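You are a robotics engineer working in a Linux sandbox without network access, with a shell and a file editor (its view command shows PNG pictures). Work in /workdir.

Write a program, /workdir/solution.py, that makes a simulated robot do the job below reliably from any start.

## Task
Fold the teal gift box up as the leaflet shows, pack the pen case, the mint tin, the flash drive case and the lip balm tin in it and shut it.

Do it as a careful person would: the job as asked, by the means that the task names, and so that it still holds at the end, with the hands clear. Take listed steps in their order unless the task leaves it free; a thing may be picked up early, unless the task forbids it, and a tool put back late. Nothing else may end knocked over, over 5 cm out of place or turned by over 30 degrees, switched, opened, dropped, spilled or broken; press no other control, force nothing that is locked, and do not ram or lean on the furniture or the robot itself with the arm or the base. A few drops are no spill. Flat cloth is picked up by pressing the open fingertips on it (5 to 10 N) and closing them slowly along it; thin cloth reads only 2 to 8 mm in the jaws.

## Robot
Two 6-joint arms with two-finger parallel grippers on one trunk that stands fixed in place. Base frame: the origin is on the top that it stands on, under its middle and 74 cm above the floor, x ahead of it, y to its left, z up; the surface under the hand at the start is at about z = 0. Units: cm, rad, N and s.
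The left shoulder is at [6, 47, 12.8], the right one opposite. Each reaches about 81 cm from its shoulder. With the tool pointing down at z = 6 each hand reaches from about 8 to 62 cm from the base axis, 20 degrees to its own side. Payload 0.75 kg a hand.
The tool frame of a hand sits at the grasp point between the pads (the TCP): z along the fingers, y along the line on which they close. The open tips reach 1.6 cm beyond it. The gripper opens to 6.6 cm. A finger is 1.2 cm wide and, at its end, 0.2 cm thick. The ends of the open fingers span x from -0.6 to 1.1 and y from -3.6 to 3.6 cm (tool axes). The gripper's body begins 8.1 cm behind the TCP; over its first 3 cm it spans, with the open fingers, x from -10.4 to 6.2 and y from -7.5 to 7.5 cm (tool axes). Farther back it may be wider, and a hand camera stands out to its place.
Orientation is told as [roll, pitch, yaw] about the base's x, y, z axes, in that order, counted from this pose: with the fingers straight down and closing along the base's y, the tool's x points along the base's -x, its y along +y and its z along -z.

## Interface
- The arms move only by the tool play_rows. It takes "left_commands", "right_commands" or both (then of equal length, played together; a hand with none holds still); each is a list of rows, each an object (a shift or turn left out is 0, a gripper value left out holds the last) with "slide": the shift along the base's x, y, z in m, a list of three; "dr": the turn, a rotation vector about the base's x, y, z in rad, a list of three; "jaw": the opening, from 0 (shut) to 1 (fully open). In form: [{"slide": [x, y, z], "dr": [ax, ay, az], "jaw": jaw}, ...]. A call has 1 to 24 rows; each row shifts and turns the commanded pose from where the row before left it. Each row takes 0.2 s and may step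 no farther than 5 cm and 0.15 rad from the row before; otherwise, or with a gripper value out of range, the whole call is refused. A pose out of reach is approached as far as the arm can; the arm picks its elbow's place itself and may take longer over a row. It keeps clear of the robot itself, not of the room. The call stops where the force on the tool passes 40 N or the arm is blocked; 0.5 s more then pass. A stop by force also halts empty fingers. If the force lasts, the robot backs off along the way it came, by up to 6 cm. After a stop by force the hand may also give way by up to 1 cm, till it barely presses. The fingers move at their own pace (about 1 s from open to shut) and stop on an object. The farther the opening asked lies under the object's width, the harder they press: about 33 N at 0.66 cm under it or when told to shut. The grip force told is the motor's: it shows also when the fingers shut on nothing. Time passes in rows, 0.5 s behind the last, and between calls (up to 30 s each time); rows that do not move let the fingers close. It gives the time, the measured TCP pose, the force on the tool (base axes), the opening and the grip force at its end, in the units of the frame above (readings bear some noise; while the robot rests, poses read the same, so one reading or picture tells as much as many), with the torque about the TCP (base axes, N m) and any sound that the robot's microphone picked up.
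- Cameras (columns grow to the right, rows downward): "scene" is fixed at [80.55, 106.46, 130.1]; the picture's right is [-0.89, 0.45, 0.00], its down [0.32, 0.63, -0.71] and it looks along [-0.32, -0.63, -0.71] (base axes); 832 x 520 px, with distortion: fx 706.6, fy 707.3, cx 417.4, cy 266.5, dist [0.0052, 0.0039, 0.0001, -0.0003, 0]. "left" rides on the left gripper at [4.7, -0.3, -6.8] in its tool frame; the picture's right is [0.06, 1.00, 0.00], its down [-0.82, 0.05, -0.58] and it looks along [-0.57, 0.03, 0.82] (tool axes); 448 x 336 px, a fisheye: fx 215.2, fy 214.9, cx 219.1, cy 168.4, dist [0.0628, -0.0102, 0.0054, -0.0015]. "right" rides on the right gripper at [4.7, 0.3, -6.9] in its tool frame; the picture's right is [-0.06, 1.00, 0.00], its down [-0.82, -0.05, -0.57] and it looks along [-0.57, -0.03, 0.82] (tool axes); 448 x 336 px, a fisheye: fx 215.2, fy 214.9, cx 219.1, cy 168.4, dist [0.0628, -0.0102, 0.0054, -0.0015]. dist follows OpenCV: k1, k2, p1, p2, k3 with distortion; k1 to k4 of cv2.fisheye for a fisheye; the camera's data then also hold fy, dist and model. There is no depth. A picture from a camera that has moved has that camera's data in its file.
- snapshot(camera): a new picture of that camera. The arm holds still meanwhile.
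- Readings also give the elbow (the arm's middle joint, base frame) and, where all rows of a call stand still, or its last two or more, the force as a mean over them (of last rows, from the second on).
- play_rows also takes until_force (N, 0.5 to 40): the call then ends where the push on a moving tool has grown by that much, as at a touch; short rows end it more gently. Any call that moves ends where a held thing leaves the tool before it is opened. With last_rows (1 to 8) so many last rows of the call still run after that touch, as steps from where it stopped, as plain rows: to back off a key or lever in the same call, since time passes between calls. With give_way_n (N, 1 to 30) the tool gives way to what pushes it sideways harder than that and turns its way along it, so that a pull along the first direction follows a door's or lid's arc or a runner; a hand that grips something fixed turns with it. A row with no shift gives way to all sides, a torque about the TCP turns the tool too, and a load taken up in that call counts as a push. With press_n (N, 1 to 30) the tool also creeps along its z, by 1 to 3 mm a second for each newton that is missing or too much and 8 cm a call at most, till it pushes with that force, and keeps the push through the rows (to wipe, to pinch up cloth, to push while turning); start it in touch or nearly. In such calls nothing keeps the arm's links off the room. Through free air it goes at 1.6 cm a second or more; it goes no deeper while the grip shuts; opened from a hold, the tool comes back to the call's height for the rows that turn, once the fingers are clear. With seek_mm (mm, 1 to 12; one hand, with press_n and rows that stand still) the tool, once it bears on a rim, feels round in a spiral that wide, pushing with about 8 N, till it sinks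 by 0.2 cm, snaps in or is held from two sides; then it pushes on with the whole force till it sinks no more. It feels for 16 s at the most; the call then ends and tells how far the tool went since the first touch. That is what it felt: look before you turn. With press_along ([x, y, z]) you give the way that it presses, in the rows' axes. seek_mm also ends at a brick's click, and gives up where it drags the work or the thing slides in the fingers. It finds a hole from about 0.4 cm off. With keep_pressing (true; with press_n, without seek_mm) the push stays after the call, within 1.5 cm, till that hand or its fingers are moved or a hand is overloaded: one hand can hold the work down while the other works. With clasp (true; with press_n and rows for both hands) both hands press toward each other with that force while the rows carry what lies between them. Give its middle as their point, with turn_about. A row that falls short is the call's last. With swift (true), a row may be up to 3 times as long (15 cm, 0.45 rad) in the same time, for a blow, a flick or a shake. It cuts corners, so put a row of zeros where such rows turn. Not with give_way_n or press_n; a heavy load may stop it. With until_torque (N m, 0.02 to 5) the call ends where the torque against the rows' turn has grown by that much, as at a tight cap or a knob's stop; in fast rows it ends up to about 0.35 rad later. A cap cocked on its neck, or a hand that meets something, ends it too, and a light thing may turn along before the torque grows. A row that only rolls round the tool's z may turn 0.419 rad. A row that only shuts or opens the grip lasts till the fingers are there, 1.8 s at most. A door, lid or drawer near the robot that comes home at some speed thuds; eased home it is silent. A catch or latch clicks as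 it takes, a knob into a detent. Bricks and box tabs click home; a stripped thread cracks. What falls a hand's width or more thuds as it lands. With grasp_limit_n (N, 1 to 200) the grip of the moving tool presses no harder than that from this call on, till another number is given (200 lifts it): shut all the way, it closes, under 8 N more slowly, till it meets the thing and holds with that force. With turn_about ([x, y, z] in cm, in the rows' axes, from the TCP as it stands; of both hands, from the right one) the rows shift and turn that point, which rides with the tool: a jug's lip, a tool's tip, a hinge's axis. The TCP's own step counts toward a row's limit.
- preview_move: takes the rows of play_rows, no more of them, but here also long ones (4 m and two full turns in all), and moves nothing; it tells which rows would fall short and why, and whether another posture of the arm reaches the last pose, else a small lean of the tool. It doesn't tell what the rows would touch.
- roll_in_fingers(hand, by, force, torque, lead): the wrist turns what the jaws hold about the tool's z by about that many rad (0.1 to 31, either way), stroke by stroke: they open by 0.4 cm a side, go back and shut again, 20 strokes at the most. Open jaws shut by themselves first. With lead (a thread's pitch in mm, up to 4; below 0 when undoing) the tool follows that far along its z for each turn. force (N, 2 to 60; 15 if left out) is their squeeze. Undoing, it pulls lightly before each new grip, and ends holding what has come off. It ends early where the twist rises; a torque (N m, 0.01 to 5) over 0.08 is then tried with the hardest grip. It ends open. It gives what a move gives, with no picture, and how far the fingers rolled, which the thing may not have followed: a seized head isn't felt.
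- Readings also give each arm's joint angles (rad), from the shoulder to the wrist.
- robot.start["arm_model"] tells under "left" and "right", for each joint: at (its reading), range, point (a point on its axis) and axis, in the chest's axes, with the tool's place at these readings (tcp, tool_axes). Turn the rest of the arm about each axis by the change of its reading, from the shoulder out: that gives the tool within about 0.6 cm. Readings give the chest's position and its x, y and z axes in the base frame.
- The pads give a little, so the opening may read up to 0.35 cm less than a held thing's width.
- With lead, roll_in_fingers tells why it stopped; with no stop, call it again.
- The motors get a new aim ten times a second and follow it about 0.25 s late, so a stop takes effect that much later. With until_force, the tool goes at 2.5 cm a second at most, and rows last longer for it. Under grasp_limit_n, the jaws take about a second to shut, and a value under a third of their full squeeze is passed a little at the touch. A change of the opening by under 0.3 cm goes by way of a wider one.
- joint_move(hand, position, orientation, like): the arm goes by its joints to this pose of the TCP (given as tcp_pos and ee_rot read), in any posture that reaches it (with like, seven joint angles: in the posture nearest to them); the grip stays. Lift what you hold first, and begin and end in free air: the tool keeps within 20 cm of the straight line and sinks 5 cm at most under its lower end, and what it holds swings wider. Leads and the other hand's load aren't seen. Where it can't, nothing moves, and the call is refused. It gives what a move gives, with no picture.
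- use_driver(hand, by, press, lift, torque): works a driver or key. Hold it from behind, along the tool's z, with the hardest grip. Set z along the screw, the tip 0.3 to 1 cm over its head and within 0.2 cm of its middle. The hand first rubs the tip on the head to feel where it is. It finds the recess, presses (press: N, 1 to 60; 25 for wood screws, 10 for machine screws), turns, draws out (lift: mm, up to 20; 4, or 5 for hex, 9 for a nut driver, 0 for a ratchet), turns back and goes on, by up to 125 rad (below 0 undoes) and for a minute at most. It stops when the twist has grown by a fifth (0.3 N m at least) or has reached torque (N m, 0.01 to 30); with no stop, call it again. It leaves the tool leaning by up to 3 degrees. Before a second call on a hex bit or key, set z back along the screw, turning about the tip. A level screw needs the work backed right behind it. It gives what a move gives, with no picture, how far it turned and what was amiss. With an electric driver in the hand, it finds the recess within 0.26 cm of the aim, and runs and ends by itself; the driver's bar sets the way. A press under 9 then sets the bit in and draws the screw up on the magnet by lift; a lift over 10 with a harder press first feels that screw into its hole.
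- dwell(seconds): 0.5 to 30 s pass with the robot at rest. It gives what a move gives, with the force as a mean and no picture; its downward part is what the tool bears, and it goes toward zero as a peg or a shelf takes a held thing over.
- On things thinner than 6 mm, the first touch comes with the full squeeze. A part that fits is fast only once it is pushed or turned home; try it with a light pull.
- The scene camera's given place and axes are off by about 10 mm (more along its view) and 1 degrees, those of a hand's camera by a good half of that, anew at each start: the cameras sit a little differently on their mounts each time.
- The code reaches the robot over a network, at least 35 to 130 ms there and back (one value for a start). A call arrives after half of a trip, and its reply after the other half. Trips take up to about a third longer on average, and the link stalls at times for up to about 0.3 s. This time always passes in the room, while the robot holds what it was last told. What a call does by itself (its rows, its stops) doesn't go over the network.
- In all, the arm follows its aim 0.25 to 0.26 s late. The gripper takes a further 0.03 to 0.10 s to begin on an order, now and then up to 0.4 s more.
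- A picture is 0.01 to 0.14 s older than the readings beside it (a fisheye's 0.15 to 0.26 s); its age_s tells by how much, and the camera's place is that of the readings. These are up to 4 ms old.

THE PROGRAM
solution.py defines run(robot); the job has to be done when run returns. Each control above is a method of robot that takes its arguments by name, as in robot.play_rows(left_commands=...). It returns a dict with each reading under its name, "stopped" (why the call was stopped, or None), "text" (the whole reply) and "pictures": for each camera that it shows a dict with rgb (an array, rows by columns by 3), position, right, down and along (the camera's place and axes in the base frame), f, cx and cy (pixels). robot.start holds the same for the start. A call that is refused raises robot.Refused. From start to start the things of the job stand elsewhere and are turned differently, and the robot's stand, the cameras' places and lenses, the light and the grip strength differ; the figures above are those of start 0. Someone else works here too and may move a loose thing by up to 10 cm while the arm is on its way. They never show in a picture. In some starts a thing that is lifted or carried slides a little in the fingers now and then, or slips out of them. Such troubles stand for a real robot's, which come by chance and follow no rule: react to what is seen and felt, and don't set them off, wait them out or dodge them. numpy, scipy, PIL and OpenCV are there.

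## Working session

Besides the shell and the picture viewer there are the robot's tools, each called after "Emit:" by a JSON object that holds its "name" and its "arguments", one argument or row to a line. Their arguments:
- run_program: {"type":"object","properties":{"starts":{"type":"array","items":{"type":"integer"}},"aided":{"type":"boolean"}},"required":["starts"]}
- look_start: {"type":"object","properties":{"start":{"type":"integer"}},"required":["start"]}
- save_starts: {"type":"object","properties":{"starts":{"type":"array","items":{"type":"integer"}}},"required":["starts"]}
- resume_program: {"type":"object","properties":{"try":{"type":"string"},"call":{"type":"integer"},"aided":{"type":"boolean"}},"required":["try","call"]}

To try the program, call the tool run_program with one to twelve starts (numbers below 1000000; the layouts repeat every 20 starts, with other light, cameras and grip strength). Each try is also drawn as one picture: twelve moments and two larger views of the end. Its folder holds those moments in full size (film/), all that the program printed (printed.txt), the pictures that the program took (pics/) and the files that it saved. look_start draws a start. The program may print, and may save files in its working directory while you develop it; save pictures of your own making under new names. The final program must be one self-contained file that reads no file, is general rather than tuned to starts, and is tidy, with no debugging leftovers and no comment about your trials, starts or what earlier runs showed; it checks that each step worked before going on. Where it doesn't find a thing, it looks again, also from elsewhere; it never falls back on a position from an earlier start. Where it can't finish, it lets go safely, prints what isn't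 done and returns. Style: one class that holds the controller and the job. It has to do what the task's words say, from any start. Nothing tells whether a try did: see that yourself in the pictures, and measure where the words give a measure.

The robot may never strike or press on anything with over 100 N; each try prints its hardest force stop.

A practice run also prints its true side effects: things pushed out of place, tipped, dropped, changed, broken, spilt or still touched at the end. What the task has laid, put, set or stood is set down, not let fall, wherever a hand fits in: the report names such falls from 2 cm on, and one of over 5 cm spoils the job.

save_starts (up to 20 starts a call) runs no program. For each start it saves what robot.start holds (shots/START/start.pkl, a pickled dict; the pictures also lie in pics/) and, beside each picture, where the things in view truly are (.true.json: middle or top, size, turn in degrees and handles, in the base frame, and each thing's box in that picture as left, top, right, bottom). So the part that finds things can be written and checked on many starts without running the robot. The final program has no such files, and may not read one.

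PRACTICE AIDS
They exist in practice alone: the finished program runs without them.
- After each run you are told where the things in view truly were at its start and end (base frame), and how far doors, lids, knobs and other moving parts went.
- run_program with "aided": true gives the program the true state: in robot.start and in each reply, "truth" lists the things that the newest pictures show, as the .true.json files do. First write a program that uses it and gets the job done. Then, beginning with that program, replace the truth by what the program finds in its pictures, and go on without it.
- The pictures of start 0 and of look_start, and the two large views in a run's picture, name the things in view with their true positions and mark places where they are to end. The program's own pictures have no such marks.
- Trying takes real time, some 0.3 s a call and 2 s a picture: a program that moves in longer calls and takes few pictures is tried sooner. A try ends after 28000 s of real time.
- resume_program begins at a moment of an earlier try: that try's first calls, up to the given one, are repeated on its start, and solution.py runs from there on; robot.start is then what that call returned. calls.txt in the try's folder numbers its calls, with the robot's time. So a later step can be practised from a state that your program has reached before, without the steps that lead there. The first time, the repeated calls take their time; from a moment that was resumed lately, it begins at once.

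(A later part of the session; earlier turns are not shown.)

```bash
cd /workdir && cat src/a_head.py
```

```text
"""Fold the teal gift box, pack the four items in it and shut it.

Work is planned in the box's frame: u runs toward the front wall, v to its left,
z up, in cm; angles are in degrees unless they are joint angles.
"""
import re
from contextlib import suppress
from types import SimpleNamespace

import cv2
import numpy as np
from scipy.optimize import least_squares
from scipy.spatial.distance import cdist
from scipy.spatial.transform import Rotation

X, Y, Z = np.eye(3)
DOWN = np.diag([-1.0, 1.0, -1.0])  # tool axes at zero roll, pitch and yaw

# Arm: the joints that move, and how they yield to gravity, friction and load.
JOINTS = [0, 1, 3, 4, 5, 6]
STIFFNESS = np.array([150, 300, 300, 40, 70, 20.0])  # N m / rad
FRICTION = np.radians([0.16, 0.42, 0.35, 0.13, 0.22, 0.15])
LOAD_FRICTION = np.radians([0, 0.078, 0, 0, 0, 0])  # per N m of gravity
SAG = np.radians([0, 0.165, 0.085, 0.7, 0.2, 0])  # per N m of gravity
# Unknown errors of an arm: joint offsets, base shift, base tilt, tool tilt, flex.
ARM_SIGMA = np.r_[np.radians([1.2, 1.5, 1.5, 4, 2, 4]), 0.7, 0.7, 0.3,
                  np.radians([0.3, 0.3, 0.35, 0.35, 0.1, 0.15])]
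JAW = 6.6  # the widest opening
TIP = np.array([0.35, 0.0, 1.6])  # between the fingertips, tool axes
# Points on the gripper's body: its bar and the housings of its two cameras.
BODY = np.array([(x, y, z) for z in (-8.1, -11.1) for x, y in (
    [(x, y) for x in (-2, 0, 2) for y in (-7.5, -5, 5, 7.5)]
    + [(x, y) for x in np.linspace(-10.4, 6.2, 8) for y in (-2.4, 0, 2.4)])] + [(6.2, 0, -6.3), (3.5, 0, -5.3)])

# The blank. Panel: parent, point on its hinge, hinge axis, outline when flat.
CARD = 0.3


def mirror(outline):
    return [(u, -v) for u, v in outline][::-1]


def both(half):
    return half + mirror(half)


PANELS = {
    "base": (None, (0, 0), (1, 0), both([(7.15, 9.65), (-7.15, 9.65)])),
    "front": ("base", (7.15, 0), (0, -1), both([(11.85, 9.65), (7.15, 9.65)])),
    "top": ("front", (11.85, 0), (0, -1), both([(12.5, 9.3), (11.85, 9.3)])),
    "inner": ("top", (12.5, 0), (0, -1), both(
        [(16.95, 3.65), (17.25, 3.8), (17.25, 6.9), (16.95, 7.05), (16.95, 9.0), (12.5, 9.25)])),
    "back": ("base", (-7.15, 0), (0, 1), both([(-7.15, 9.65), (-11.9, 9.65)])),
    "lid": ("back", (-11.9, 0), (0, 1), both([(-11.9, 9.25), (-25.2, 9.25)])),
    "flap": ("lid", (-25.2, 0), (0, 1), both([(-25.2, 8.6), (-29.0, 7.5)])),
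}
for _s, _n, _m in ((1, "+", list), (-1, "-", mirror)):
    PANELS["side" + _n] = ("base", (0, 9.65 * _s), (_s, 0), _m(
        [(6.85, 9.65), (6.85, 14.35), (-6.95, 14.35), (-6.95, 9.65)]))
    PANELS["front ear" + _n] = ("side" + _n, (6.85, 0), (0, -1), _m(
        [(12.75, 9.95), (12.75, 13.1), (10.8, 14.15), (6.85, 14.15), (6.85, 9.95)]))
    PANELS["back ear" + _n] = ("side" + _n, (-6.95, 0), (0, 1), _m(
        [(-6.95, 9.95), (-6.95, 14.15), (-10.3, 14.15), (-12.25, 13.3), (-12.25, 9.95)]))
    PANELS["wing" + _n] = ("lid", (0, 9.25 * _s), (_s, 0), _m(
        [(-12.3, 9.25), (-12.8, 10.2), (-14.2, 11.6), (-16.5, 12.9), (-22.9, 12.9), (-24.3, 9.25)]))
NAMES = list(PANELS)
# Angles of the back wall, the lid and its flap at which the lid comes to rest; the last is shut.
LID_RESTS = [(0, 0, 63), (40, 0, 63), (48, 28, 64), (48, 40, 64), (50, 53, 64), (90, 92, 88)]
SLOT = [(6.15, 3.55), (6.15, 7.15), (6.7, 7.15), (6.7, 3.55)]

# The gifts: size along the jaws' line, across it and up; colour; place in the box.
GIFTS = {
    "pen case": SimpleNamespace(size=(3.2, 13.0, 2.0), colour="dark", round=False, place=(-4.6, 0.0)),
    "mint tin": SimpleNamespace(size=(5.6, 3.8, 1.8), colour="red", round=False, place=(1.2, -5.2)),
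    "flash drive case": SimpleNamespace(size=(5.4, 4.0, 1.9), colour="yellow", round=False, place=(1.2, -0.3)),
    "lip balm tin": SimpleNamespace(size=(5.0, 5.0, 1.9), colour="yellow", round=True, place=(1.4, 5.2)),
}


class Trouble(Exception):
    """A step could not be done."""


# ---------------------------------------------------------------- geometry

def turn(vector):
    return cv2.Rodrigues(np.array(vector, float))[0]


def about(axis, degrees):
    return turn(axis * np.radians(degrees))


def turn_of(matrix):
    return Rotation.from_matrix(matrix).as_rotvec()


def heading(degrees):
    return about(Z, degrees)[:, 0]


def leaning(toward, tilt, spin=0, aside=0):
    """Tool axes with the hand leaning to a heading; at no spin the -y finger is the lower."""
    return about(Z, toward + 90) @ about(X, tilt) @ about(Y, aside) @ about(Z, spin) @ DOWN


def ways(most, spins=(0, 180)):
    """Ways (spin, aside) to turn a hand about its work, each with its cost."""
    return [(abs(aside) / 40, (spin, aside)) for spin in spins
            for aside in np.linspace(-most, most, 3 if most < 20 else 5)]


def tip_at(tip, R):
    """The tool's pose that has the point between its fingertips at a place."""
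    return np.array(tip) - R @ TIP, R


def forward(arm, q):
    """Tool place, axes, Jacobian and gravity torques at joint angles q."""
    R, t, axes, points = np.eye(3), np.zeros(3), np.zeros((6, 3)), np.zeros((6, 3))
    for i in range(6):
        axes[i], points[i] = R @ arm.axes[i], R @ arm.points[i] + t
        R = R @ turn(arm.axes[i] * (q[i] - arm.at[i]))
        t = points[i] - R @ arm.points[i]
    p, R = R @ arm.tcp + t, R @ arm.tool
    J = np.vstack([np.cross(axes, p - points).T, axes.T])
    weight = np.zeros(6)
    for mass, centre, n in ((0.8, points[1:3].mean(0), 2), (0.6, points[[2, 4]].mean(0), 3),
                            (0.3, points[4], 4), (0.9, points[4] + 9 * R[:, 2], 6)):
        d = centre - points[:n]
        weight[:n] += 0.098 * mass * (d[:, 0] * axes[:n, 1] - d[:, 1] * axes[:n, 0])
    return p, R, J, weight


def actual(arm, q, error):
    """Where the tool truly is when the joints read q."""
    flex = np.r_[0, error[13:15], 0, 0, 0] * forward(arm, q)[3]
    p, R, J, _ = forward(arm, q + error[:6] + flex)
    base, tilt = turn([*error[9:11], 0]), turn([*error[11:13], 0])
    p = base @ (p - arm.points[1]) + arm.points[1] + error[6:9]
    return p + base @ R @ (TIP - tilt @ TIP), base @ R @ tilt, J


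def inverse(model, p, R, q):
    """Joint angles near q that bring a model's tool to a pose, and the miss in cm."""
    q = np.array(q, float)
    for _ in range(60):
        at, axes, J = model(q)[:3]
        miss = np.r_[p - at, 20 * turn_of(R @ axes.T)]
        if np.linalg.norm(miss) < 2e-3:
            break
        J = np.vstack([J[:3], 20 * J[3:]])
        step = J.T @ np.linalg.solve(J @ J.T + 0.3 * np.eye(6), miss)
        q += step * min(1, 0.4 / abs(step).max())
    return q, np.linalg.norm(miss)


def panel_frames(angles):
    """Each panel's turn and shift from the flat blank, in the box's frame."""
    frames = {"base": (np.eye(3), np.zeros(3))}
    for name in NAMES[1:]:
        parent, point, axis, _ = PANELS[name]
        R, p = about(np.array([*axis, 0.0]), angles[name]), np.array([*point, CARD / 2])
        above, shift = frames[parent]
        frames[name] = (above @ R, above @ (p - R @ p) + shift)
    return frames


def within(outline, points):
    a = np.array(outline, float)
    b, x, y = np.roll(a, -1, 0), points[:, :1], points[:, 1:2]
    crossing = (b[:, 0] - a[:, 0]) * (y - a[:, 1]) / (b[:, 1] - a[:, 1] + 1e-12) + a[:, 0]
    return (((a[:, 1] > y) != (b[:, 1] > y)) & (x < crossing)).sum(1) % 2 == 1


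def first_panel(frames, eye, points):
    """How far along the rays from the eye through the points card is met (1 is the point)."""
    best = np.full(len(points), np.inf)
    for name, (R, t) in frames.items():
        start, ray = (eye - t) @ R, (points - eye) @ R
        s = (CARD / 2 - start[2]) / (ray[:, 2] + 1e-12)
        hit = (s > 0) & (s < best) & within(PANELS[name][3], start + s[:, None] * ray)
        best[hit] = s[hit]
    return best


def edge_samples():
    """Points along every panel's outline: place, outward way, panel, whether on a cut edge."""
    rows = []
    for index, name in enumerate(NAMES):
        for ring in [PANELS[name][3]] + ([SLOT, mirror(SLOT)] if name == "base" else []):
            for a, b in zip(np.array(ring, float), np.roll(ring, -1, 0)):
                length = np.linalg.norm(b - a)
                count = int(length / 0.4) if length > 0.9 else 0
                rows += [[*(a + (b - a) * (k + 0.5) / count), CARD / 2,
                          (b - a)[1] / length, (a - b)[0] / length, 0, index] for k in range(count)]
    rows = np.array(rows)
    place, out, panel = rows[:, :3], rows[:, 3:6], rows[:, 6].astype(int)
    joined = sum(within(PANELS[n][3], place + 0.1 * out) & (panel != i) for i, n in enumerate(NAMES))
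    return place, out, panel, joined == 0


def edge_places(frames):
    R, shift = (np.array([frames[n][k] for n in NAMES])[EDGE_PANEL] for k in (0, 1))
    return np.einsum("nij,nj->ni", R, EDGE) + shift


def carried_by(name, hinge):
    return name is not None and (name == hinge or carried_by(PANELS[name][0], hinge))


EDGE, EDGE_OUT, EDGE_PANEL, EDGE_CUT = edge_samples()
ROLLED_IN = (EDGE_PANEL == 0) & EDGE_CUT | np.array([name.startswith("front ear") for name in NAMES])[EDGE_PANEL]
BACK_EARS = np.array([name.startswith("back ear") for name in NAMES])[EDGE_PANEL]
CARRIES = np.array([[carried_by(name, hinge) for hinge in NAMES] for name in NAMES])


# ---------------------------------------------------------------- pictures

def camera_axes(camera):
    return np.array([camera["right"], camera["down"], camera["along"]], float)


def carried(camera, R, shift):
    """The camera after its frame is turned and shifted."""
    right, down, along = camera_axes(camera) @ R.T
    return dict(camera, position=R @ camera["position"] + shift, right=right, down=down, along=along)


def project(camera, points):
    q, k = (points - np.array(camera["position"])) @ camera_axes(camera).T, camera["dist"]
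    if camera["model"] == "fisheye":
        r = np.hypot(q[..., 0], q[..., 1]) + 1e-9
        a = np.arctan2(r, q[..., 2])
        scale = a * np.polyval([k[3], k[2], k[1], k[0], 1], np.minimum(a * a, 3)) / r
    else:
        depth = np.maximum(q[..., 2], 1e-3)
        r2 = np.minimum((q[..., 0] ** 2 + q[..., 1] ** 2) / depth ** 2, 2)
        scale = (1 + r2 * (k[0] + r2 * k[1])) / depth
    return q[..., :2] * scale[..., None] * [camera["f"], camera["fy"]] + [camera["cx"], camera["cy"]]


def sample(image, pixels):
    """Image values at any array of pixel places; zero outside the image."""
    flat = np.clip(pixels.reshape(-1, 2), -9, 9999).astype(np.float32)
    padded = np.pad(flat, ((0, 1024 - len(flat) % 1024), (0, 0))).reshape(-1, 1024, 2)
    values = cv2.remap(image, padded, None, cv2.INTER_LINEAR, borderValue=0)
    return values.reshape(-1, *image.shape[2:])[:len(flat)].reshape(pixels.shape[:-1] + image.shape[2:])


def across(camera, points, along, outward):
    """Pixels of points on edges, and the unit pixel ways across those edges, pointing outward."""
    pixels = project(camera, points)
    way = (project(camera, points + 0.02 * along) - pixels)[:, ::-1] * [1, -1]
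    way *= np.sign((way * (project(camera, points + 0.02 * outward) - pixels)).sum(1))[:, None]
    return pixels, way / (np.linalg.norm(way, axis=1)[:, None] + 1e-12)


def colour_maps(rgb):
    """Teal strength, teal purity, and where the view is free of the robot's black parts."""
    image = cv2.GaussianBlur(rgb.astype(np.float32), (0, 0), 0.6)
    strength = image[..., 1:].mean(2) - image[..., 0]
    purity = strength / (image.mean(2) + 25)
    dark = ((image.max(2) < 0.45 * np.percentile(image.max(2), 90)) & (purity < 0.25)).astype(np.uint8)
    solid = cv2.dilate(cv2.morphologyEx(dark, cv2.MORPH_OPEN, np.ones((8, 8))), np.ones((5, 5)))
    return strength, purity, (1 - solid).astype(np.float32)


def finger_edges(opening):
    """Points on the fingers' outlines as the hand's camera sees them, in tool axes."""
    front, back = np.array([0.836, opening / 2 + 0.317, 1.6]), np.array([-0.136, opening / 2, 1.6])
    lines = ((front, np.array([0.2, 0.417, -1]), np.linspace(0.3, 2.5, 10), [1, 0, 0.3]),
             (back, np.array([-0.37, 0.104, -1]), np.linspace(0.3, 5, 12), [0, -1, 0]),
             (back, 0.972 * X, np.linspace(0.2, 0.8, 5), [0, -1, 0]))
    rows = np.array([np.array([start + t * way, way, out]) * [1, side, 1]
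                     for side in (-1, 1) for start, way, ts, out in lines for t in ts])
    return rows[:, 0], rows[:, 1], rows[:, 2]


def mount_from_fingers(camera, opening):
    """The hand camera's true place in tool axes, from where it shows the fingers."""
    def nudged(x):
        R = turn(x[3:])
        return carried(camera, R, camera["position"] - R @ camera["position"] + x[:3])

    value = camera["rgb"].astype(np.float32).max(2)
    points, along, outward = finger_edges(opening)
    soft, way = np.log(cv2.GaussianBlur(value, (0, 0), 1.5) + 20), across(camera, points, along, outward)[1]
    x = np.zeros(6)
    for span, step, gap in ((2.4, 0.2, 4), (0.2, 0.05, 2)):
        line = np.arange(-span, span + 0.01, step)
        shifts = np.stack(np.meshgrid(line, line, line), -1).reshape(-1, 3) + x[:3]
        pixels = project(camera, points - shifts[:, None])
        contrast = sample(soft, pixels + gap * way) - sample(soft, pixels - gap * way)
        x[:3] = shifts[np.minimum(contrast, 0.8).mean(1).argmax()]
    sharp = cv2.GaussianBlur(value, (0, 0), 0.6)
    for reach in (6, 4, 3):
        pixels, way = across(nudged(x), points, along, outward)
        steps = np.arange(-reach, reach + 0.01, 0.25)
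        profile = sample(sharp, pixels[:, None] + way[:, None] * steps[:, None])
        rise = profile[:, 4:] - profile[:, :-4]
        target, seen = (pixels * way).sum(1) + steps[2:-2][rise.argmax(1)], rise.max(1) > 12
        fit = least_squares(
            lambda y: np.r_[55 * y[3:], ((project(nudged(y), points) * way).sum(1) - target)[seen]],
            x, loss="soft_l1", f_scale=0.5)
        x = fit.x
    return nudged(x), np.mean(abs(fit.fun[3:]) < 1) * seen.mean() if seen.any() else 0


def visible_edges(camera, angles):
    """Where teal should end in a picture: points, pixels, ways across, and sample numbers.

    A cut edge that faces the camera shows as a brown strip, with teal on one side or both.
    """
    frames, eye = panel_frames(angles), camera["position"]
    R, middle = np.array([frames[n][0] for n in NAMES])[EDGE_PANEL], edge_places(frames)
    out, normal, distance = np.einsum("nij,nj->ni", R, EDGE_OUT), R[:, :, 2], np.linalg.norm(middle - eye, axis=1)
    sight, pixels = (middle - eye) / distance[:, None], project(camera, middle)
    facing = (normal * sight).sum(1)
    framed = ((pixels > 6) & (pixels < np.array(camera["rgb"].shape[1::-1]) - 7)).all(1)
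    framed &= ~(ROLLED_IN & (angles["front"] + angles["top"] > 130) | BACK_EARS & (angles["back"] > 80))
    strips = np.nonzero(framed & EDGE_CUT & (-(out * sight).sum(1) * CARD * camera["f"] > 1.5 * distance))[0]
    plain = np.setdiff1d(np.nonzero(framed & (abs(facing) > 0.08))[0], strips)
    index = np.r_[plain, strips, strips]
    side = np.repeat([1, 1, -1], [len(plain), len(strips), len(strips)])
    is_strip, face = np.arange(len(index)) >= len(plain), -(side * np.sign(facing[index]))[:, None] * normal[index]
    along, far = np.cross(normal, out)[index], distance[index]
    beyond = np.cross(along, sight[index])
    onward = np.where(is_strip[:, None], -face, out[index])
    beyond *= (np.sign((beyond * onward).sum(1)) / np.linalg.norm(beyond, axis=1))[:, None]
    points = middle[index] + CARD / 2 * np.where(EDGE_CUT[index, None], face, beyond)
    before, at, after = np.split(first_panel(frames, eye, np.vstack(
        [points - 0.012 * far[:, None] * beyond, points, points + 0.25 * beyond])), 3)
    covered = (cdist(sight[index], sight[strips]) < 0.25 / distance[strips] + 0.008) & (far[:, None] > distance[strips] + 1)
    slot, nearest = (EDGE_PANEL[index] == 0) & EDGE_CUT[index], 1 - 0.5 / far
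    keep = (np.isinf(after) | (is_strip | slot) & (after > nearest)) & (at > nearest) & ~covered.any(1)
    keep &= np.isfinite(before)
    return (points[keep], *across(camera, points[keep], along[keep], beyond[keep]), index[keep], frames)


def teal_ends(maps, pixels, way, reach):
    """How far along each way the teal really ends, and whether it was found within reach."""
    steps = np.arange(-reach - 2, reach + 2.01, 0.5)
    line = pixels[:, None] + way[:, None] * steps[:, None]
    strength, purity, free = (sample(m, line) for m in maps)
    drop = strength[:, 3:-5] - strength[:, 5:-3]
    ends = (purity[:, :-8] > 0.25) & (purity[:, 6:-2] < 0.7 * purity[:, :-8]) & (free[:, 8:] > 0.9)
    score = np.where(ends, drop, 0) * np.exp(-0.5 * (steps[4:-4] / reach) ** 2)
    rows, best = np.arange(len(pixels)), score.argmax(1)
    found = (score[rows, best] > 4) & (best > 0) & (best < drop.shape[1] - 1)
    a, b, c = (drop[rows, np.clip(best + k, 0, drop.shape[1] - 1)] for k in (-1, 0, 1))
    fine = np.clip(0.5 * (a - c) / np.minimum(a - 2 * b + c, -1e-6), -1, 1)
    return steps[4:-4][best] + 0.5 * fine, found


def fit_box(camera, pivot, angles, prior, start=None):
    """Fit the camera's pose (shift, turn about the pivot) and the hinges' angles to a picture.

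    Gives the change of those values, their covariance, and for each panel how many of its
    edge points were in view and how many of those matched.
    """
    maps, information = colour_maps(camera["rgb"]), np.linalg.inv(prior)
    x, covariance = np.zeros(len(prior)) if start is None else start, prior
    for reach in (32, 22, 15, 10, 6, 4, 3, 2.5)[0 if start is None else 4:]:
        R = turn(x[3:6])
        view = carried(camera, R, pivot - R @ pivot + x[:3])
        bent = {name: angles[name] + change for name, change in zip(NAMES, x[6:])}
        points, pixels, way, index, frames = visible_edges(view, bent)
        slope = np.stack([((project(view, points + 0.01 * e) - pixels) * way).sum(1) for e in np.eye(3)], 1) * 100
        J = np.hstack([-slope, -np.cross(points - pivot - x[:3], slope), np.zeros((len(points), len(NAMES)))])
        for k, name in enumerate(NAMES[1:], 1):
            (axes, shift), (_, point, axis, _) = frames[name], PANELS[name]
            swing = np.cross(axes @ [*axis, 0], points - axes @ [*point, CARD / 2] - shift)
            J[:, 6 + k] = np.radians((swing * slope).sum(1)) * CARRIES[EDGE_PANEL[index], k]
        offset, found = teal_ends(maps, pixels, way, reach)
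        step, noise = np.zeros(len(x)), max(reach / 3, 1.0)
        for _ in range(4):
            weight = found / (1 + (2 * (offset - J @ step) / noise) ** 2) / noise ** 2
            covariance = np.linalg.inv(J.T @ (J * weight[:, None]) + information)
            step = covariance @ (J.T @ (weight * offset) - information @ x)
        x = x + step
    in_view = (sample(maps[2], pixels + 2 * way) > 0.9) & (sample(maps[2], pixels - 2 * way) > 0.9)
    matched = found & (abs(offset - J @ step) < 1.2)
    counts = [np.bincount(EDGE_PANEL[index][m], minlength=len(NAMES)) for m in (in_view | matched, matched)]
    return x, covariance, counts[0], counts[1]


def search_box(camera, angles, guess, spans):
    """The box's place and heading near a guess that best explain the teal in a picture."""
    _, purity, free = colour_maps(camera["rgb"])
    evidence = cv2.GaussianBlur(np.where(purity > 0.25, 1, -free).astype(np.float32), (0, 0), 1.5)
    frames = panel_frames(angles)
    card = np.array([frames[NAMES[k]][0] @ p + frames[NAMES[k]][1]
                     for p, k in zip((EDGE - 0.9 * EDGE_OUT)[::7], EDGE_PANEL[::7])])
    around = np.array([frames[NAMES[k]][0] @ p + frames[NAMES[k]][1]
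                       for p, k in zip((EDGE + 1.5 * EDGE_OUT)[::4], EDGE_PANEL[::4])])
    eye = (camera["position"] - [*guess[:2], 0]) @ about(Z, guess[2])
    around = around[np.isinf(first_panel(frames, eye, around))]
    points, sign = np.vstack([card, around]), np.r_[np.ones(len(card)), -np.ones(len(around))]
    best = (-np.inf, guess)
    for (span, sweep), step, swing in ((spans, 2, 8), ((2, 8), 0.5, 2)):
        line, (x, y, yaw) = np.arange(-span, span + 0.01, step), best[1]
        places = np.stack(np.meshgrid(x + line, y + line, 0), -1).reshape(-1, 1, 3)
        for h in yaw + np.arange(-sweep, sweep + 0.01, swing):
            score = sample(evidence, project(camera, places + points @ about(Z, h).T)) @ sign / len(sign)
            if score.max() > best[0]:
                best = (score.max(), np.array([*places[score.argmax(), 0, :2], h]))
    return best



def gift_shade(rgb, colour):
    """How strongly each pixel shows a gift's colour; about 1 on the gift, 0 on grey."""
    image = cv2.GaussianBlur(rgb.astype(np.float32), (0, 0), 0.6)
    red, green, blue = image.transpose(2, 0, 1)
    if colour == "dark":
        light = image.max(2) + np.ptp(image, axis=2) + 10
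        return np.clip(np.log(np.percentile(image.max(2), 90) / light), 0, 1.4).astype(np.float32)
    shade = (red - green) / (red + 30) if colour == "red" else (np.minimum(red, green) - blue) / (green + 30)
    return np.clip(shade / 0.6, 0, 1)


def gift_outline(gift):
    """Points round a gift's foot, side by side, and the outward way at each."""
    half, spread = np.array([*gift.size[:2], 0]) / 2, np.linspace(-0.8, 0.8, 7)
    if gift.round:
        outward = np.array([heading(side + 45 * t) for side in range(0, 360, 90) for t in spread])
        return outward * half, outward
    outward = np.repeat([X, Y, -X, -Y], len(spread), 0)
    return (outward + np.cross(Z, outward) * np.tile(spread, 4)[:, None]) * half, outward


def find_gift(camera, gift, around, span, floor, sides=4):
    """The place and heading near a guess where a gift's outline shows best, and how well.

    The score rests on the weakest of so many of its sides; the round tin has a white lid.
    """
    shade, (outline, outward) = gift_shade(camera["rgb"], gift.colour), gift_outline(gift)

    unlike_lid = shade + 0.5 * gift_shade(camera["rgb"], "dark") if gift.round else 1 - shade

    def mean_on_top(image, points):
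        return sample(image, project(camera, points + gift.size[2] * Z)).mean(1)

    def rate(places, yaw, gap):
        R = about(Z, yaw)
        edge, out = places + outline @ R.T, outward @ R.T
        edge[..., 2] += gift.size[2] * (((camera["position"] - edge) * out).sum(-1) < 0)
        pixels = [project(camera, edge + k * out) for k in (gap, -gap, -min(gap, 0.2))]
        outer, inner, rim = (sample(shade, p) for p in pixels)
        framed = ((pixels[0] > 2) & (pixels[0] < np.array(shade.shape[::-1]) - 3)).all(-1)
        contrast = np.sort(((np.maximum(inner, rim) - outer) * framed).reshape(len(places), 4, -1).mean(2))[:, -sides:]
        filled = (0.9 if gift.round else 1.4) - 2 * mean_on_top(unlike_lid, places + 0.55 * outline @ R.T)
        weakest = (2.5 if gift.round else 0.8) * contrast[:, 0] + 0.1 * contrast.mean(1)
        return np.min([weakest, contrast.mean(1), filled], 0)

    pose, scores = np.array([*around[:2], 0.0]), []
    for span, step, sweep, swing, gap in ((span, 0.4, 90, 8, 0.6), (0.6, 0.15, 8, 2, 0.35), (0.2, 0.05, 2, 0.7, 0.2)):
        line = np.arange(-span, span + 0.01, step)
        places = np.stack(np.meshgrid(pose[0] + line, pose[1] + line, floor), -1).reshape(-1, 1, 3)
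        if not gift.round:
            standing_out = mean_on_top(shade, places + outward) - mean_on_top(shade, places + 7.5 * outward) / 2
            places = places[np.argsort(-standing_out)[:1200]]
        yaws = [0] if gift.round else pose[2] + np.arange(-sweep, sweep + 0.01, swing)
        rated = np.array([rate(places, yaw, gap) for yaw in yaws])
        k, i = np.unravel_index(rated.argmax(), rated.shape)
        pose, scores = np.array([*places[i, 0, :2], yaws[k]]), scores + [rated.max()]
    return pose, max(scores)
```

```bash
cd /workdir && cat src/b_ctl.py
```

```text
class BoxPacker:
    """Holds the two-arm controller, what is known of the box, and the job."""

    def __init__(self, robot):
        self.robot, self.reading = robot, robot.start
        self.arms = {hand: self.new_arm(hand, k) for k, hand in enumerate(("left", "right"))}
        # One filter holds the box's place and heading, then the errors of both arms.
        self.state = np.zeros(3 + 2 * len(ARM_SIGMA))
        self.covariance = np.diag(np.r_[2, 2, 3, ARM_SIGMA, ARM_SIGMA] ** 2)
        self.angles = dict.fromkeys(NAMES, 0.0)
        self.doubt = dict.fromkeys(NAMES, 0.2)
        self.near, self.far = "right", "left"  # the hands on the box's -v and +v sides
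        self.first_place = self.held = None
        self.clicks = 0
        for hand in self.arms:
            self.read(hand)
            self.arms[hand].command = self.read_pose(hand)
            self.hold_here(hand)

    # ------------------------------------------------------------ arms

    def new_arm(self, hand, number):
        model, chest = self.reading["arm_model"][hand], np.array([0, 0, 12.8])
        axes = np.array(model["axis"], float)[JOINTS]
        left, _, right = np.linalg.svd(np.array(model["tool_axes"]).T)
        first = 3 + number * len(ARM_SIGMA)
        return SimpleNamespace(
            at=np.array(model["at"])[JOINTS], axes=axes / np.linalg.norm(axes, axis=1)[:, None],
            points=np.array(model["point"])[JOINTS] + chest, tcp=np.array(model["tcp"]) + chest,
            tool=left @ right, limits=np.array(model["range"])[JOINTS], mount=None,
            errors=slice(first, first + len(ARM_SIGMA)), drift=np.zeros(6), trim=np.zeros(3))

    def call(self, control, **arguments):
        try:
            reply = getattr(self.robot, control)(**arguments)
        except self.robot.Refused as refusal:
            raise Trouble(f"{control} was refused: {refusal}") from None
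        self.clicks += reply["text"].count("click")
        if control != "snapshot":
            self.reading = reply
            for hand in self.arms:
                self.read(hand)
        return reply

    def read_pose(self, hand):
        turned = Rotation.from_euler("xyz", self.reading[hand + "_ee_rot"]).as_matrix()
        return np.array(self.reading[hand + "_tcp_pos"], float), turned @ DOWN

    def read(self, hand):
        arm = self.arms[hand]
        rough = np.array(self.reading[hand + "_joint angles"])[JOINTS]
        arm.q = inverse(lambda q: forward(arm, q), *self.read_pose(hand), rough)[0]
        arm.opening, arm.force = self.reading[hand + "_opening"], np.array(self.reading[hand + "_contact_force"])

    def hold_here(self, hand):
        """Plan on from where the arm has come to rest."""
        arm = self.arms[hand]
        arm.goal, arm.aim, arm.push, arm.trim = arm.q.copy(), arm.q.copy(), np.zeros(3), np.zeros(3)

    def box_frame(self, state=None):
        x, y, yaw = (self.state if state is None else state)[:3]
        return about(Z, yaw), np.array([x, y, 0])

    def tool_pose(self, hand, q=None, state=None):
        """The tool's true place, axes and Jacobian in the box's frame."""
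        arm, (B, origin) = self.arms[hand], self.box_frame(state)
        p, R, J = actual(arm, arm.q if q is None else q, (self.state if state is None else state)[arm.errors])
        return (p - origin) @ B, B.T @ R, np.vstack([B.T @ J[:3], B.T @ J[3:]])

    def tip(self, hand, finger=0, q=None):
        """Where a fingertip (-1 or 1), or the point between them, is."""
        p, R, _ = self.tool_pose(hand, q)
        return p + R @ (TIP + finger * self.arms[hand].opening / 2 * Y)

    def posture(self, hand, p, R):
        """Joint angles for a tool pose, with the wrist unflipped; None if out of reach."""
        arm, (B, origin) = self.arms[hand], self.box_frame()
        wrist = B @ (p - 20 * R[:, 2]) + origin - arm.points[1]
        waist, x_axis, way = np.arctan2(wrist[1], wrist[0]), B @ R[:, 0], arm.axes[0, 2]
        seed = np.array([way * waist, 0.3, 1.6, 0, 1.2, way * (waist - np.arctan2(-x_axis[1], -x_axis[0]))])
        q, miss = inverse(lambda q: self.tool_pose(hand, q), p, R, seed)
        q = (q + np.pi) % (2 * np.pi) - np.pi
        inside = (q > arm.limits[:, 0] + 0.08).all() and (q < arm.limits[:, 1] - 0.08).all()
        return q if miss < 0.05 and inside and q[2] > 0.3 and q[4] > 0.15 else None

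    def clearance(self, hand, p, R):
        """How far a gripper's body stays off the table, the card, the pole and the other gripper."""
        body, (B, origin) = p + BODY @ R.T, self.box_frame()
        other, axes, _ = self.tool_pose("left" if hand == "right" else "right")
        around = (body @ B.T + origin)[:, :2]
        return min(body[:, 2].min(), cdist(body, edge_places(panel_frames(self.angles))[::3]).min() - 0.7,
                   cdist(body, other + BODY @ axes.T).min() - 2,
                   (np.linalg.norm(around, axis=1) - np.where(body[:, 2] < 14, 4, 2.8)).min(),
                   np.linalg.norm(around - self.arms[hand].points[1, :2], axis=1).min() - 9)

    def ease(self, hand, poses):
        """How well an arm gets through tool poses (1 is at ease, under 0 strained), and its joint path."""
        arm, q, worst, path = self.arms[hand], self.posture(hand, *poses[0]), 1.0, []
        for p, R in poses if q is not None else []:
            q, miss = inverse(lambda a: self.tool_pose(hand, a), p, R, q)
            inside = min((q - arm.limits[:, 0]).min(), (arm.limits[:, 1] - q).min())
            worst = min(worst, (inside - 0.08) / 0.3, (q[2] - 0.4) / 0.6, (q[4] - 0.2) / 0.4,
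                        (self.clearance(hand, p, R) - 0.7) / 1.5, 2 - 20 * miss)
            path.append(q)
        return (worst if path else -9), path

    def passes(self, hand, path):
        """Whether the robot's own preview lets an arm through a joint path."""
        arm = self.arms[hand]
        path = [*np.linspace(arm.goal, path[0], 5)[1:-1], *path]
        poses = [arm.command] + [forward(arm, q)[:2] for q in path]
        rows = [{"slide": list((p - p0) / 100), "dr": list(turn_of(R @ R0.T))}
                for (p0, R0), (p, R) in zip(poses, poses[1:])]
        text = self.robot.preview_move(**{hand + "_commands": rows})["text"]
        self.note('preview', text[:200]) if 'every row is in reach' not in text else 0
        return "short by" not in text

    def choose(self, hand, options, poses_of):
        """The option, out of (cost, option) pairs, whose tool poses suit the arm best."""
        rated = []
        for cost, option in options:
            ease, path = self.ease(hand, poses_of(option))
            rated.append((ease - cost, option, path))
        rated.sort(key=lambda r: -r[0])
        for ease, option, path in rated[:8]:
            if ease > -0.8 and self.passes(hand, path):
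                self.note('choose', round(ease, 2), option)
                return option
        raise Trouble(f"the {hand} hand cannot reach its work")

    def play(self, plans, trim=True, **options):
        """Play rows of (joint goal, push on the world, jaw), making up for sag and friction."""
        rows, source = {hand: [] for hand in plans}, []
        for k in range(max(map(len, plans.values()))):
            steps = {}
            for hand, plan in plans.items():
                arm, (q, push, jaw) = self.arms[hand], plan[min(k, len(plan) - 1)]
                _, _, J, weight = forward(arm, q)
                arm.trim = arm.trim * np.exp(-np.linalg.norm(J[:3] @ (q - arm.goal)) / 8)
                aim = q + J[:3].T @ (self.box_frame()[0] @ push) / 100 / STIFFNESS
                moving = abs(aim - arm.aim) > np.radians(0.06)
                arm.drift = np.where(moving, np.sign(aim - arm.aim), arm.drift)
                arm.goal, arm.push, arm.aim = q, push, np.where(moving, aim, arm.aim)
                p, R = forward(arm, aim - SAG * weight + (FRICTION + LOAD_FRICTION * abs(weight)) * arm.drift)[:2]
                steps[hand] = (p + arm.trim - arm.command[0], turn_of(R @ arm.command[1].T), jaw)
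                arm.command = (p + arm.trim, R)
            parts = 1 + int(max(max(np.linalg.norm(s[0]) / 4.9, np.linalg.norm(s[1]) / 0.148) for s in steps.values()))
            source += [k] * parts
            for hand, (shift, turned, jaw) in steps.items():
                row = {"slide": list(shift / 100 / parts), "dr": list(turned / parts)}
                rows[hand] += [row if jaw is None else dict(row, jaw=min(1.0, jaw / JAW))] * parts
        pins = {hand: [(arm.goal, arm.push, None)] for hand, arm in self.arms.items() if arm.push.any()}
        for first in range(0, len(source), 24):
            part = {hand + "_commands": r[first:first + 24] for hand, r in rows.items()}
            reply = self.call("play_rows", **part, **options)
            if self.heed(reply):
                row = re.search(r"row (\d+)", reply["text"])
                k = source[min(first + int(row[1]) - 1, len(source) - 1) if row else first]
                self.note('go on', k, {h: a.force for h, a in self.arms.items()})
                return self.play({**pins, **{h: p[min(k, len(p) - 1):] for h, p in plans.items()}}, trim, **options)
        for hand in plans:
            arm = self.arms[hand]
            if trim and not arm.push.any():
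                self.correct(arm)

    def correct(self, arm):
        """Learn from a free arm's miss: a small one is friction, the rest a shifted command."""
        (p, R), (goal, axes) = forward(arm, arm.q)[:2], forward(arm, arm.goal)[:2]
        miss, turned = goal - p, turn_of(R @ axes.T)
        trim = np.clip(arm.trim + 0.8 * miss, -0.25, 0.25)
        turned *= max(0.0, 1 - 0.004 / (np.linalg.norm(turned) + 1e-9))
        arm.command = (arm.command[0] - (arm.trim + 0.8 * miss - trim), turn(turned) @ arm.command[1])
        arm.trim, arm.aim = trim, arm.q.copy()

    def heed(self, reply):
        """Work the commands out anew after a call that ended early; tells if only a hold was lost."""
        short = [hand for hand in self.arms if hand + " hand out of reach" in reply["text"]]
        for hand in self.arms if reply["stopped"] else short:
            arm = self.arms[hand]
            sag = 0 if reply["stopped"] else SAG * forward(arm, arm.q)[3]
            arm.command = forward(arm, arm.q - sag)[:2]
            self.hold_here(hand)
        if "left the tool" in (reply["stopped"] or ""):
            return True
        if reply["stopped"] or short:
            raise Trouble(f"a move ended early ({reply['stopped'] or 'out of reach'})")
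        return False

    def line(self, hand, poses, step=2.5, jaw=None):
        """Rows that go straight through tool poses (place, axes, push)."""
        arm, plan = self.arms[hand], []
        q, (p0, R0, _), push0 = arm.goal, self.tool_pose(hand, arm.goal), arm.push
        for p, R, push in poses:
            turned, push = turn_of(R @ R0.T), np.zeros(3) if push is None else np.array(push, float)
            count = 1 + int(max(np.linalg.norm(p - p0) / step, np.linalg.norm(turned) / 0.11))
            for t in np.arange(1, count + 1) / count:
                q, miss = inverse(lambda a: self.tool_pose(hand, a), p0 + t * (p - p0), turn(t * turned) @ R0, q)
                if miss > 0.5:
                    raise Trouble(f"the {hand} hand cannot reach its place")
                plan.append((q, push0 + t * (push - push0), jaw))
            p0, R0, push0 = p, R, push
        return plan

    def trace(self, hand, tips, R=None, finger=0, push=None, step=2.5, jaw=None, trim=True):
        """Lead a fingertip (-1 or 1), or the point between them, through places."""
        tips, arm = np.atleast_2d(tips), self.arms[hand]
        R = self.tool_pose(hand, arm.goal)[1] if R is None else R
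        offset = R @ (TIP + finger * (arm.opening if jaw is None else min(jaw, JAW)) / 2 * Y)
        pushes = push if np.ndim(push) == 2 else [push] * len(tips)
        self.play({hand: self.line(hand, [(t - offset, R, f) for t, f in zip(tips, pushes)], step, jaw)}, trim)

    def grip(self, hand, opening, force=200):
        """Move the jaws to an opening, with a limit to their squeeze."""
        self.heed(self.call("play_rows", **{hand + "_commands": [{"jaw": min(1.0, opening / JAW)}]}, grasp_limit_n=force))

    def feel(self, hand, at, R, finger, heights):
        """Lower a fingertip through heights till it bears on something; gives the height reached."""
        arm = self.arms[hand]
        for z in heights:
            before = self.tip(hand, finger)[2]
            self.trace(hand, (*at, z), R, finger, trim=False)
            now = self.tip(hand, finger)[2]
            if arm.force[2] > 11 or before - now < 0.05 and now - z > (0.1 if arm.force[2] > 4 else 0.7):
                return now
        raise Trouble(f"the {hand} hand felt no surface")

    def touch(self, hand, at, R, finger, height):
        """Set a fingertip down gently on a surface of known height; what is felt corrects the arm."""
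        arm = self.arms[hand]
        self.trace(hand, [(*at, height + 0.9), (*at, height + 0.3)], R, finger, step=0.6, trim=False)
        felt, state = self.feel(hand, at, R, finger, height + np.arange(0.15, -1, -0.13)), self.state
        if felt > height + 0.55:
            raise Trouble(f"the {hand} hand met something on its way down")
        slope = np.zeros(len(state))
        for k in range(len(state))[arm.errors]:
            self.state = state + 1e-5 * np.eye(len(state))[k]
            slope[k] = (self.tip(hand, finger)[2] - felt) / 1e-5
        self.covariance[arm.errors.start + 8, arm.errors.start + 8] += 0.08 ** 2
        gain = self.covariance @ slope / (slope @ self.covariance @ slope + 0.03 ** 2)
        self.state = state + gain * (height - felt)
        self.covariance -= np.outer(gain, slope @ self.covariance)
        self.note('touch', hand, round(felt - height, 2), arm.force)
        self.hold_here(hand)

    def rise(self, hand, height):
        """Rows that take the fingertips up to a height: straight, unless that is out of reach."""
        p, R, _ = self.tool_pose(hand, self.arms[hand].goal)
        up = max(0.0, height - (p + R @ TIP)[2])
        way = Z + (0.6 * self.homeward(hand) if self.posture(hand, p + up * Z, R) is None else 0)
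        return self.line(hand, [(p + up * way, R, None)], 3.5)

    def homeward(self, hand):
        """The level way from a hand to its shoulder."""
        B, origin = self.box_frame()
        way = ((self.arms[hand].points[1] - origin) @ B - self.tip(hand)) * [1, 1, 0]
        return way / np.linalg.norm(way)

    def flight(self, hand, tip, R, jaw=None, height=11):
        """Rows that rise, cross by the joints and come down with the fingertips' middle at a place."""
        p = np.array(tip, float) - R @ TIP
        over = self.posture(hand, p + max(0.0, height - tip[2]) * Z, R)
        if over is None:
            raise Trouble(f"the {hand} hand cannot reach its place")
        plan = self.rise(hand, height)
        start = plan[-1][0]
        ends = np.array([self.tip(hand, q=start), self.tip(hand, q=over)])
        count = 1 + int(max(np.linalg.norm(ends[1] - ends[0]) / 3.5, abs(over - start).max() / 0.12))
        for t in np.arange(1, count + 1) / count:
            q = start + t * (over - start)
            at, axes, _ = self.tool_pose(hand, q)
            level = at + (np.interp(t, (0, 1), ends[:, 2]) - (at + axes @ TIP)[2]) * Z
            plan.append((inverse(lambda a: self.tool_pose(hand, a), level, axes, q)[0], np.zeros(3), jaw))
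        drop = max(0.0, height - tip[2])
        for left in drop * np.linspace(1, 0, 1 + int(np.ceil(drop / 1.3)))[1:] ** 1.5:
            over = inverse(lambda q: self.tool_pose(hand, q), p + left * Z, R, over)[0]
            plan.append((over, np.zeros(3), jaw))
        return plan

    def fly(self, hand, tip, R, jaw=None, height=11):
        self.play({hand: self.flight(hand, tip, R, jaw, height)})

    def wait(self, seconds):
        self.call("dwell", seconds=seconds)

    def park(self, hand):
        """Swing a hand out to its own side by the joints; this also makes its command known."""
        arm = self.arms[hand]
        self.play({hand: self.rise(hand, 16)})
        place = np.array([30, np.sign(arm.points[1, 1]) * 44, 24])
        reply = self.call("joint_move", hand=hand, position=place.tolist(), orientation=[0, 0, 0],
                          like=[0, -0.2, 0, 1.6, 0, 1.7, 0])
        arm.command = (place, DOWN)
        self.hold_here(hand)
        self.heed(reply)

    # ------------------------------------------------------------ looking

    def picture(self, hand):
        """A hand camera's picture, with the camera's true place in the box's frame."""
        self.wait(0.5)
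        arm, camera = self.arms[hand], self.call("snapshot", camera=hand)["pictures"][hand]
        if arm.mount is None or arm.mount[1] < 0.8 and arm.opening > 6:
            p, R = self.read_pose(hand)
            mount = mount_from_fingers(carried(camera, R.T, -p @ R), arm.opening)
            if arm.mount is None or mount[1] > arm.mount[1]:
                arm.mount = mount
        return self.view(hand, camera["rgb"])

    def without_pole(self, camera):
        """The picture with the foot of the robot's pole, which may hide card, painted black like its other parts."""
        (B, origin), rgb = self.box_frame(), camera["rgb"].copy()
        foot = np.array([4.4 * heading(a) + z * Z for a in range(0, 360, 20) for z in (0, 5)])
        cv2.fillConvexPoly(rgb, cv2.convexHull(project(camera, (foot - origin) @ B).astype(np.int32)), 0)
        return dict(camera, rgb=rgb)

    def view(self, hand, rgb):
        p, R, _ = self.tool_pose(hand)
        return carried(dict(self.arms[hand].mount[0], rgb=rgb), R, p)

    def loosen(self, shift, yaw):
        """Allow for the box having moved."""
        self.covariance[:3, :3] += np.diag([shift, shift, yaw]) ** 2

    def expect(self, name, angle, doubt):
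        self.angles[name], self.doubt[name] = angle, doubt

    def match(self, hand, camera, angles, doubt, thorough=False):
        """Fit the box to a hand's picture; gives the filter's next values and the match's tally."""
        pivot, (_, R, _) = self.tip(hand), self.tool_pose(hand)
        H = np.zeros((6, len(self.state)))
        for k in [0, 1, 2, *range(len(self.state))[self.arms[hand].errors]]:
            p, turned, _ = self.tool_pose(hand, state=self.state + 1e-5 * np.eye(len(self.state))[k])
            H[:, k] = np.r_[p + turned @ TIP - pivot, turn_of(turned @ R.T)] / 1e-5
        covariance = self.covariance.copy()
        shifts = self.arms[hand].errors.start + np.arange(6, 9)
        covariance[shifts, shifts] += 0.07 ** 2
        spread = H @ covariance @ H.T + np.diag([0.04] * 3 + [0.005] * 3) ** 2
        prior = np.diag(np.r_[np.zeros(6), [doubt[n] for n in NAMES]] ** 2)
        prior[:6, :6] = spread
        x, _, in_view, matched = first = fit_box(camera, pivot, angles, prior)
        nudges = (X, -X, Y, -Y) if thorough and matched.sum() < 0.9 * in_view.sum() else ()
        starts = [np.r_[x[:3] + 0.4 * way, x[3:6], 0 * x[6:]] for way in nudges]
        fits = [first] + [fit_box(camera, pivot, angles, prior, start) for start in starts]
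        x, after, in_view, matched = max(fits, key=lambda fit: 3 * fit[3].sum() - fit[2].sum())
        gain = covariance @ H.T @ np.linalg.inv(spread)
        return SimpleNamespace(
            state=self.state + gain @ x[:6], covariance=covariance - gain @ (spread - after[:6, :6]) @ gain.T,
            angles={n: angles[n] + c for n, c in zip(NAMES, x[6:])},
            doubt={n: min(doubt[n], max(1.5, 2 * s)) for n, s in zip(NAMES, np.sqrt(np.diag(after))[6:])},
            astray={n for n, v, m in zip(NAMES, in_view @ CARRIES, matched @ CARRIES) if v >= 6 and m < 0.55 * v},
            score=3 * matched.sum() - in_view.sum(), tally=(matched.sum(), in_view.sum()),
            good=matched.sum() >= 30 and matched.sum() > 0.6 * in_view.sum())

    def best_match(self, hand, camera, check):
        """The match, with other angles tried for panels to check or not seen where expected."""
        found = self.match(hand, camera, self.angles, self.doubt, thorough=True)
        for name in NAMES:
            if name in check or self.doubt[name] > 2 and name in found.astray:
                tries = [self.match(hand, camera, {**found.angles, name: a}, {**self.doubt, name: 8})
                         for a in range(-39 if "ear" in name else 5, 100, 22)
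                         if name in check or abs(a - self.angles[name]) < 5 * self.doubt[name]]
                other = max((t for t in tries if name not in t.astray and t.doubt[name] < 6),
                            key=lambda t: t.score, default=found)
                if other.score > found.score + (3 if name in check else 10):
                    found = other
        return found

    def look(self, hand, *check, slip=0.25):
        """Update the box's place, its hinges and the arm's errors from a hand's picture."""
        plain, before = self.picture(hand), self.state
        camera = self.without_pole(plain)
        self.loosen(slip, 3 * slip)
        found = self.best_match(hand, camera, check)
        if not found.good:
            x, y, yaw = search_box(camera, self.angles, np.zeros(3), (12, 40))[1]
            B, self.state = self.box_frame()[0], before.copy()
            self.state[:3] += B @ [x, y, 0] + yaw * Z
            self.loosen(1.0, 3.0)
            found = self.best_match(hand, carried(camera, about(Z, -yaw), about(Z, -yaw) @ [-x, -y, 0]), check)
        if not found.good:
            self.state = before
            raise Trouble(f"the {hand} hand's camera does not show the box as expected")
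        self.state, self.covariance = found.state, found.covariance
        for name in set(NAMES) - found.astray:
            self.expect(name, found.angles[name], found.doubt[name])
        return self.view(hand, plain["rgb"])
```

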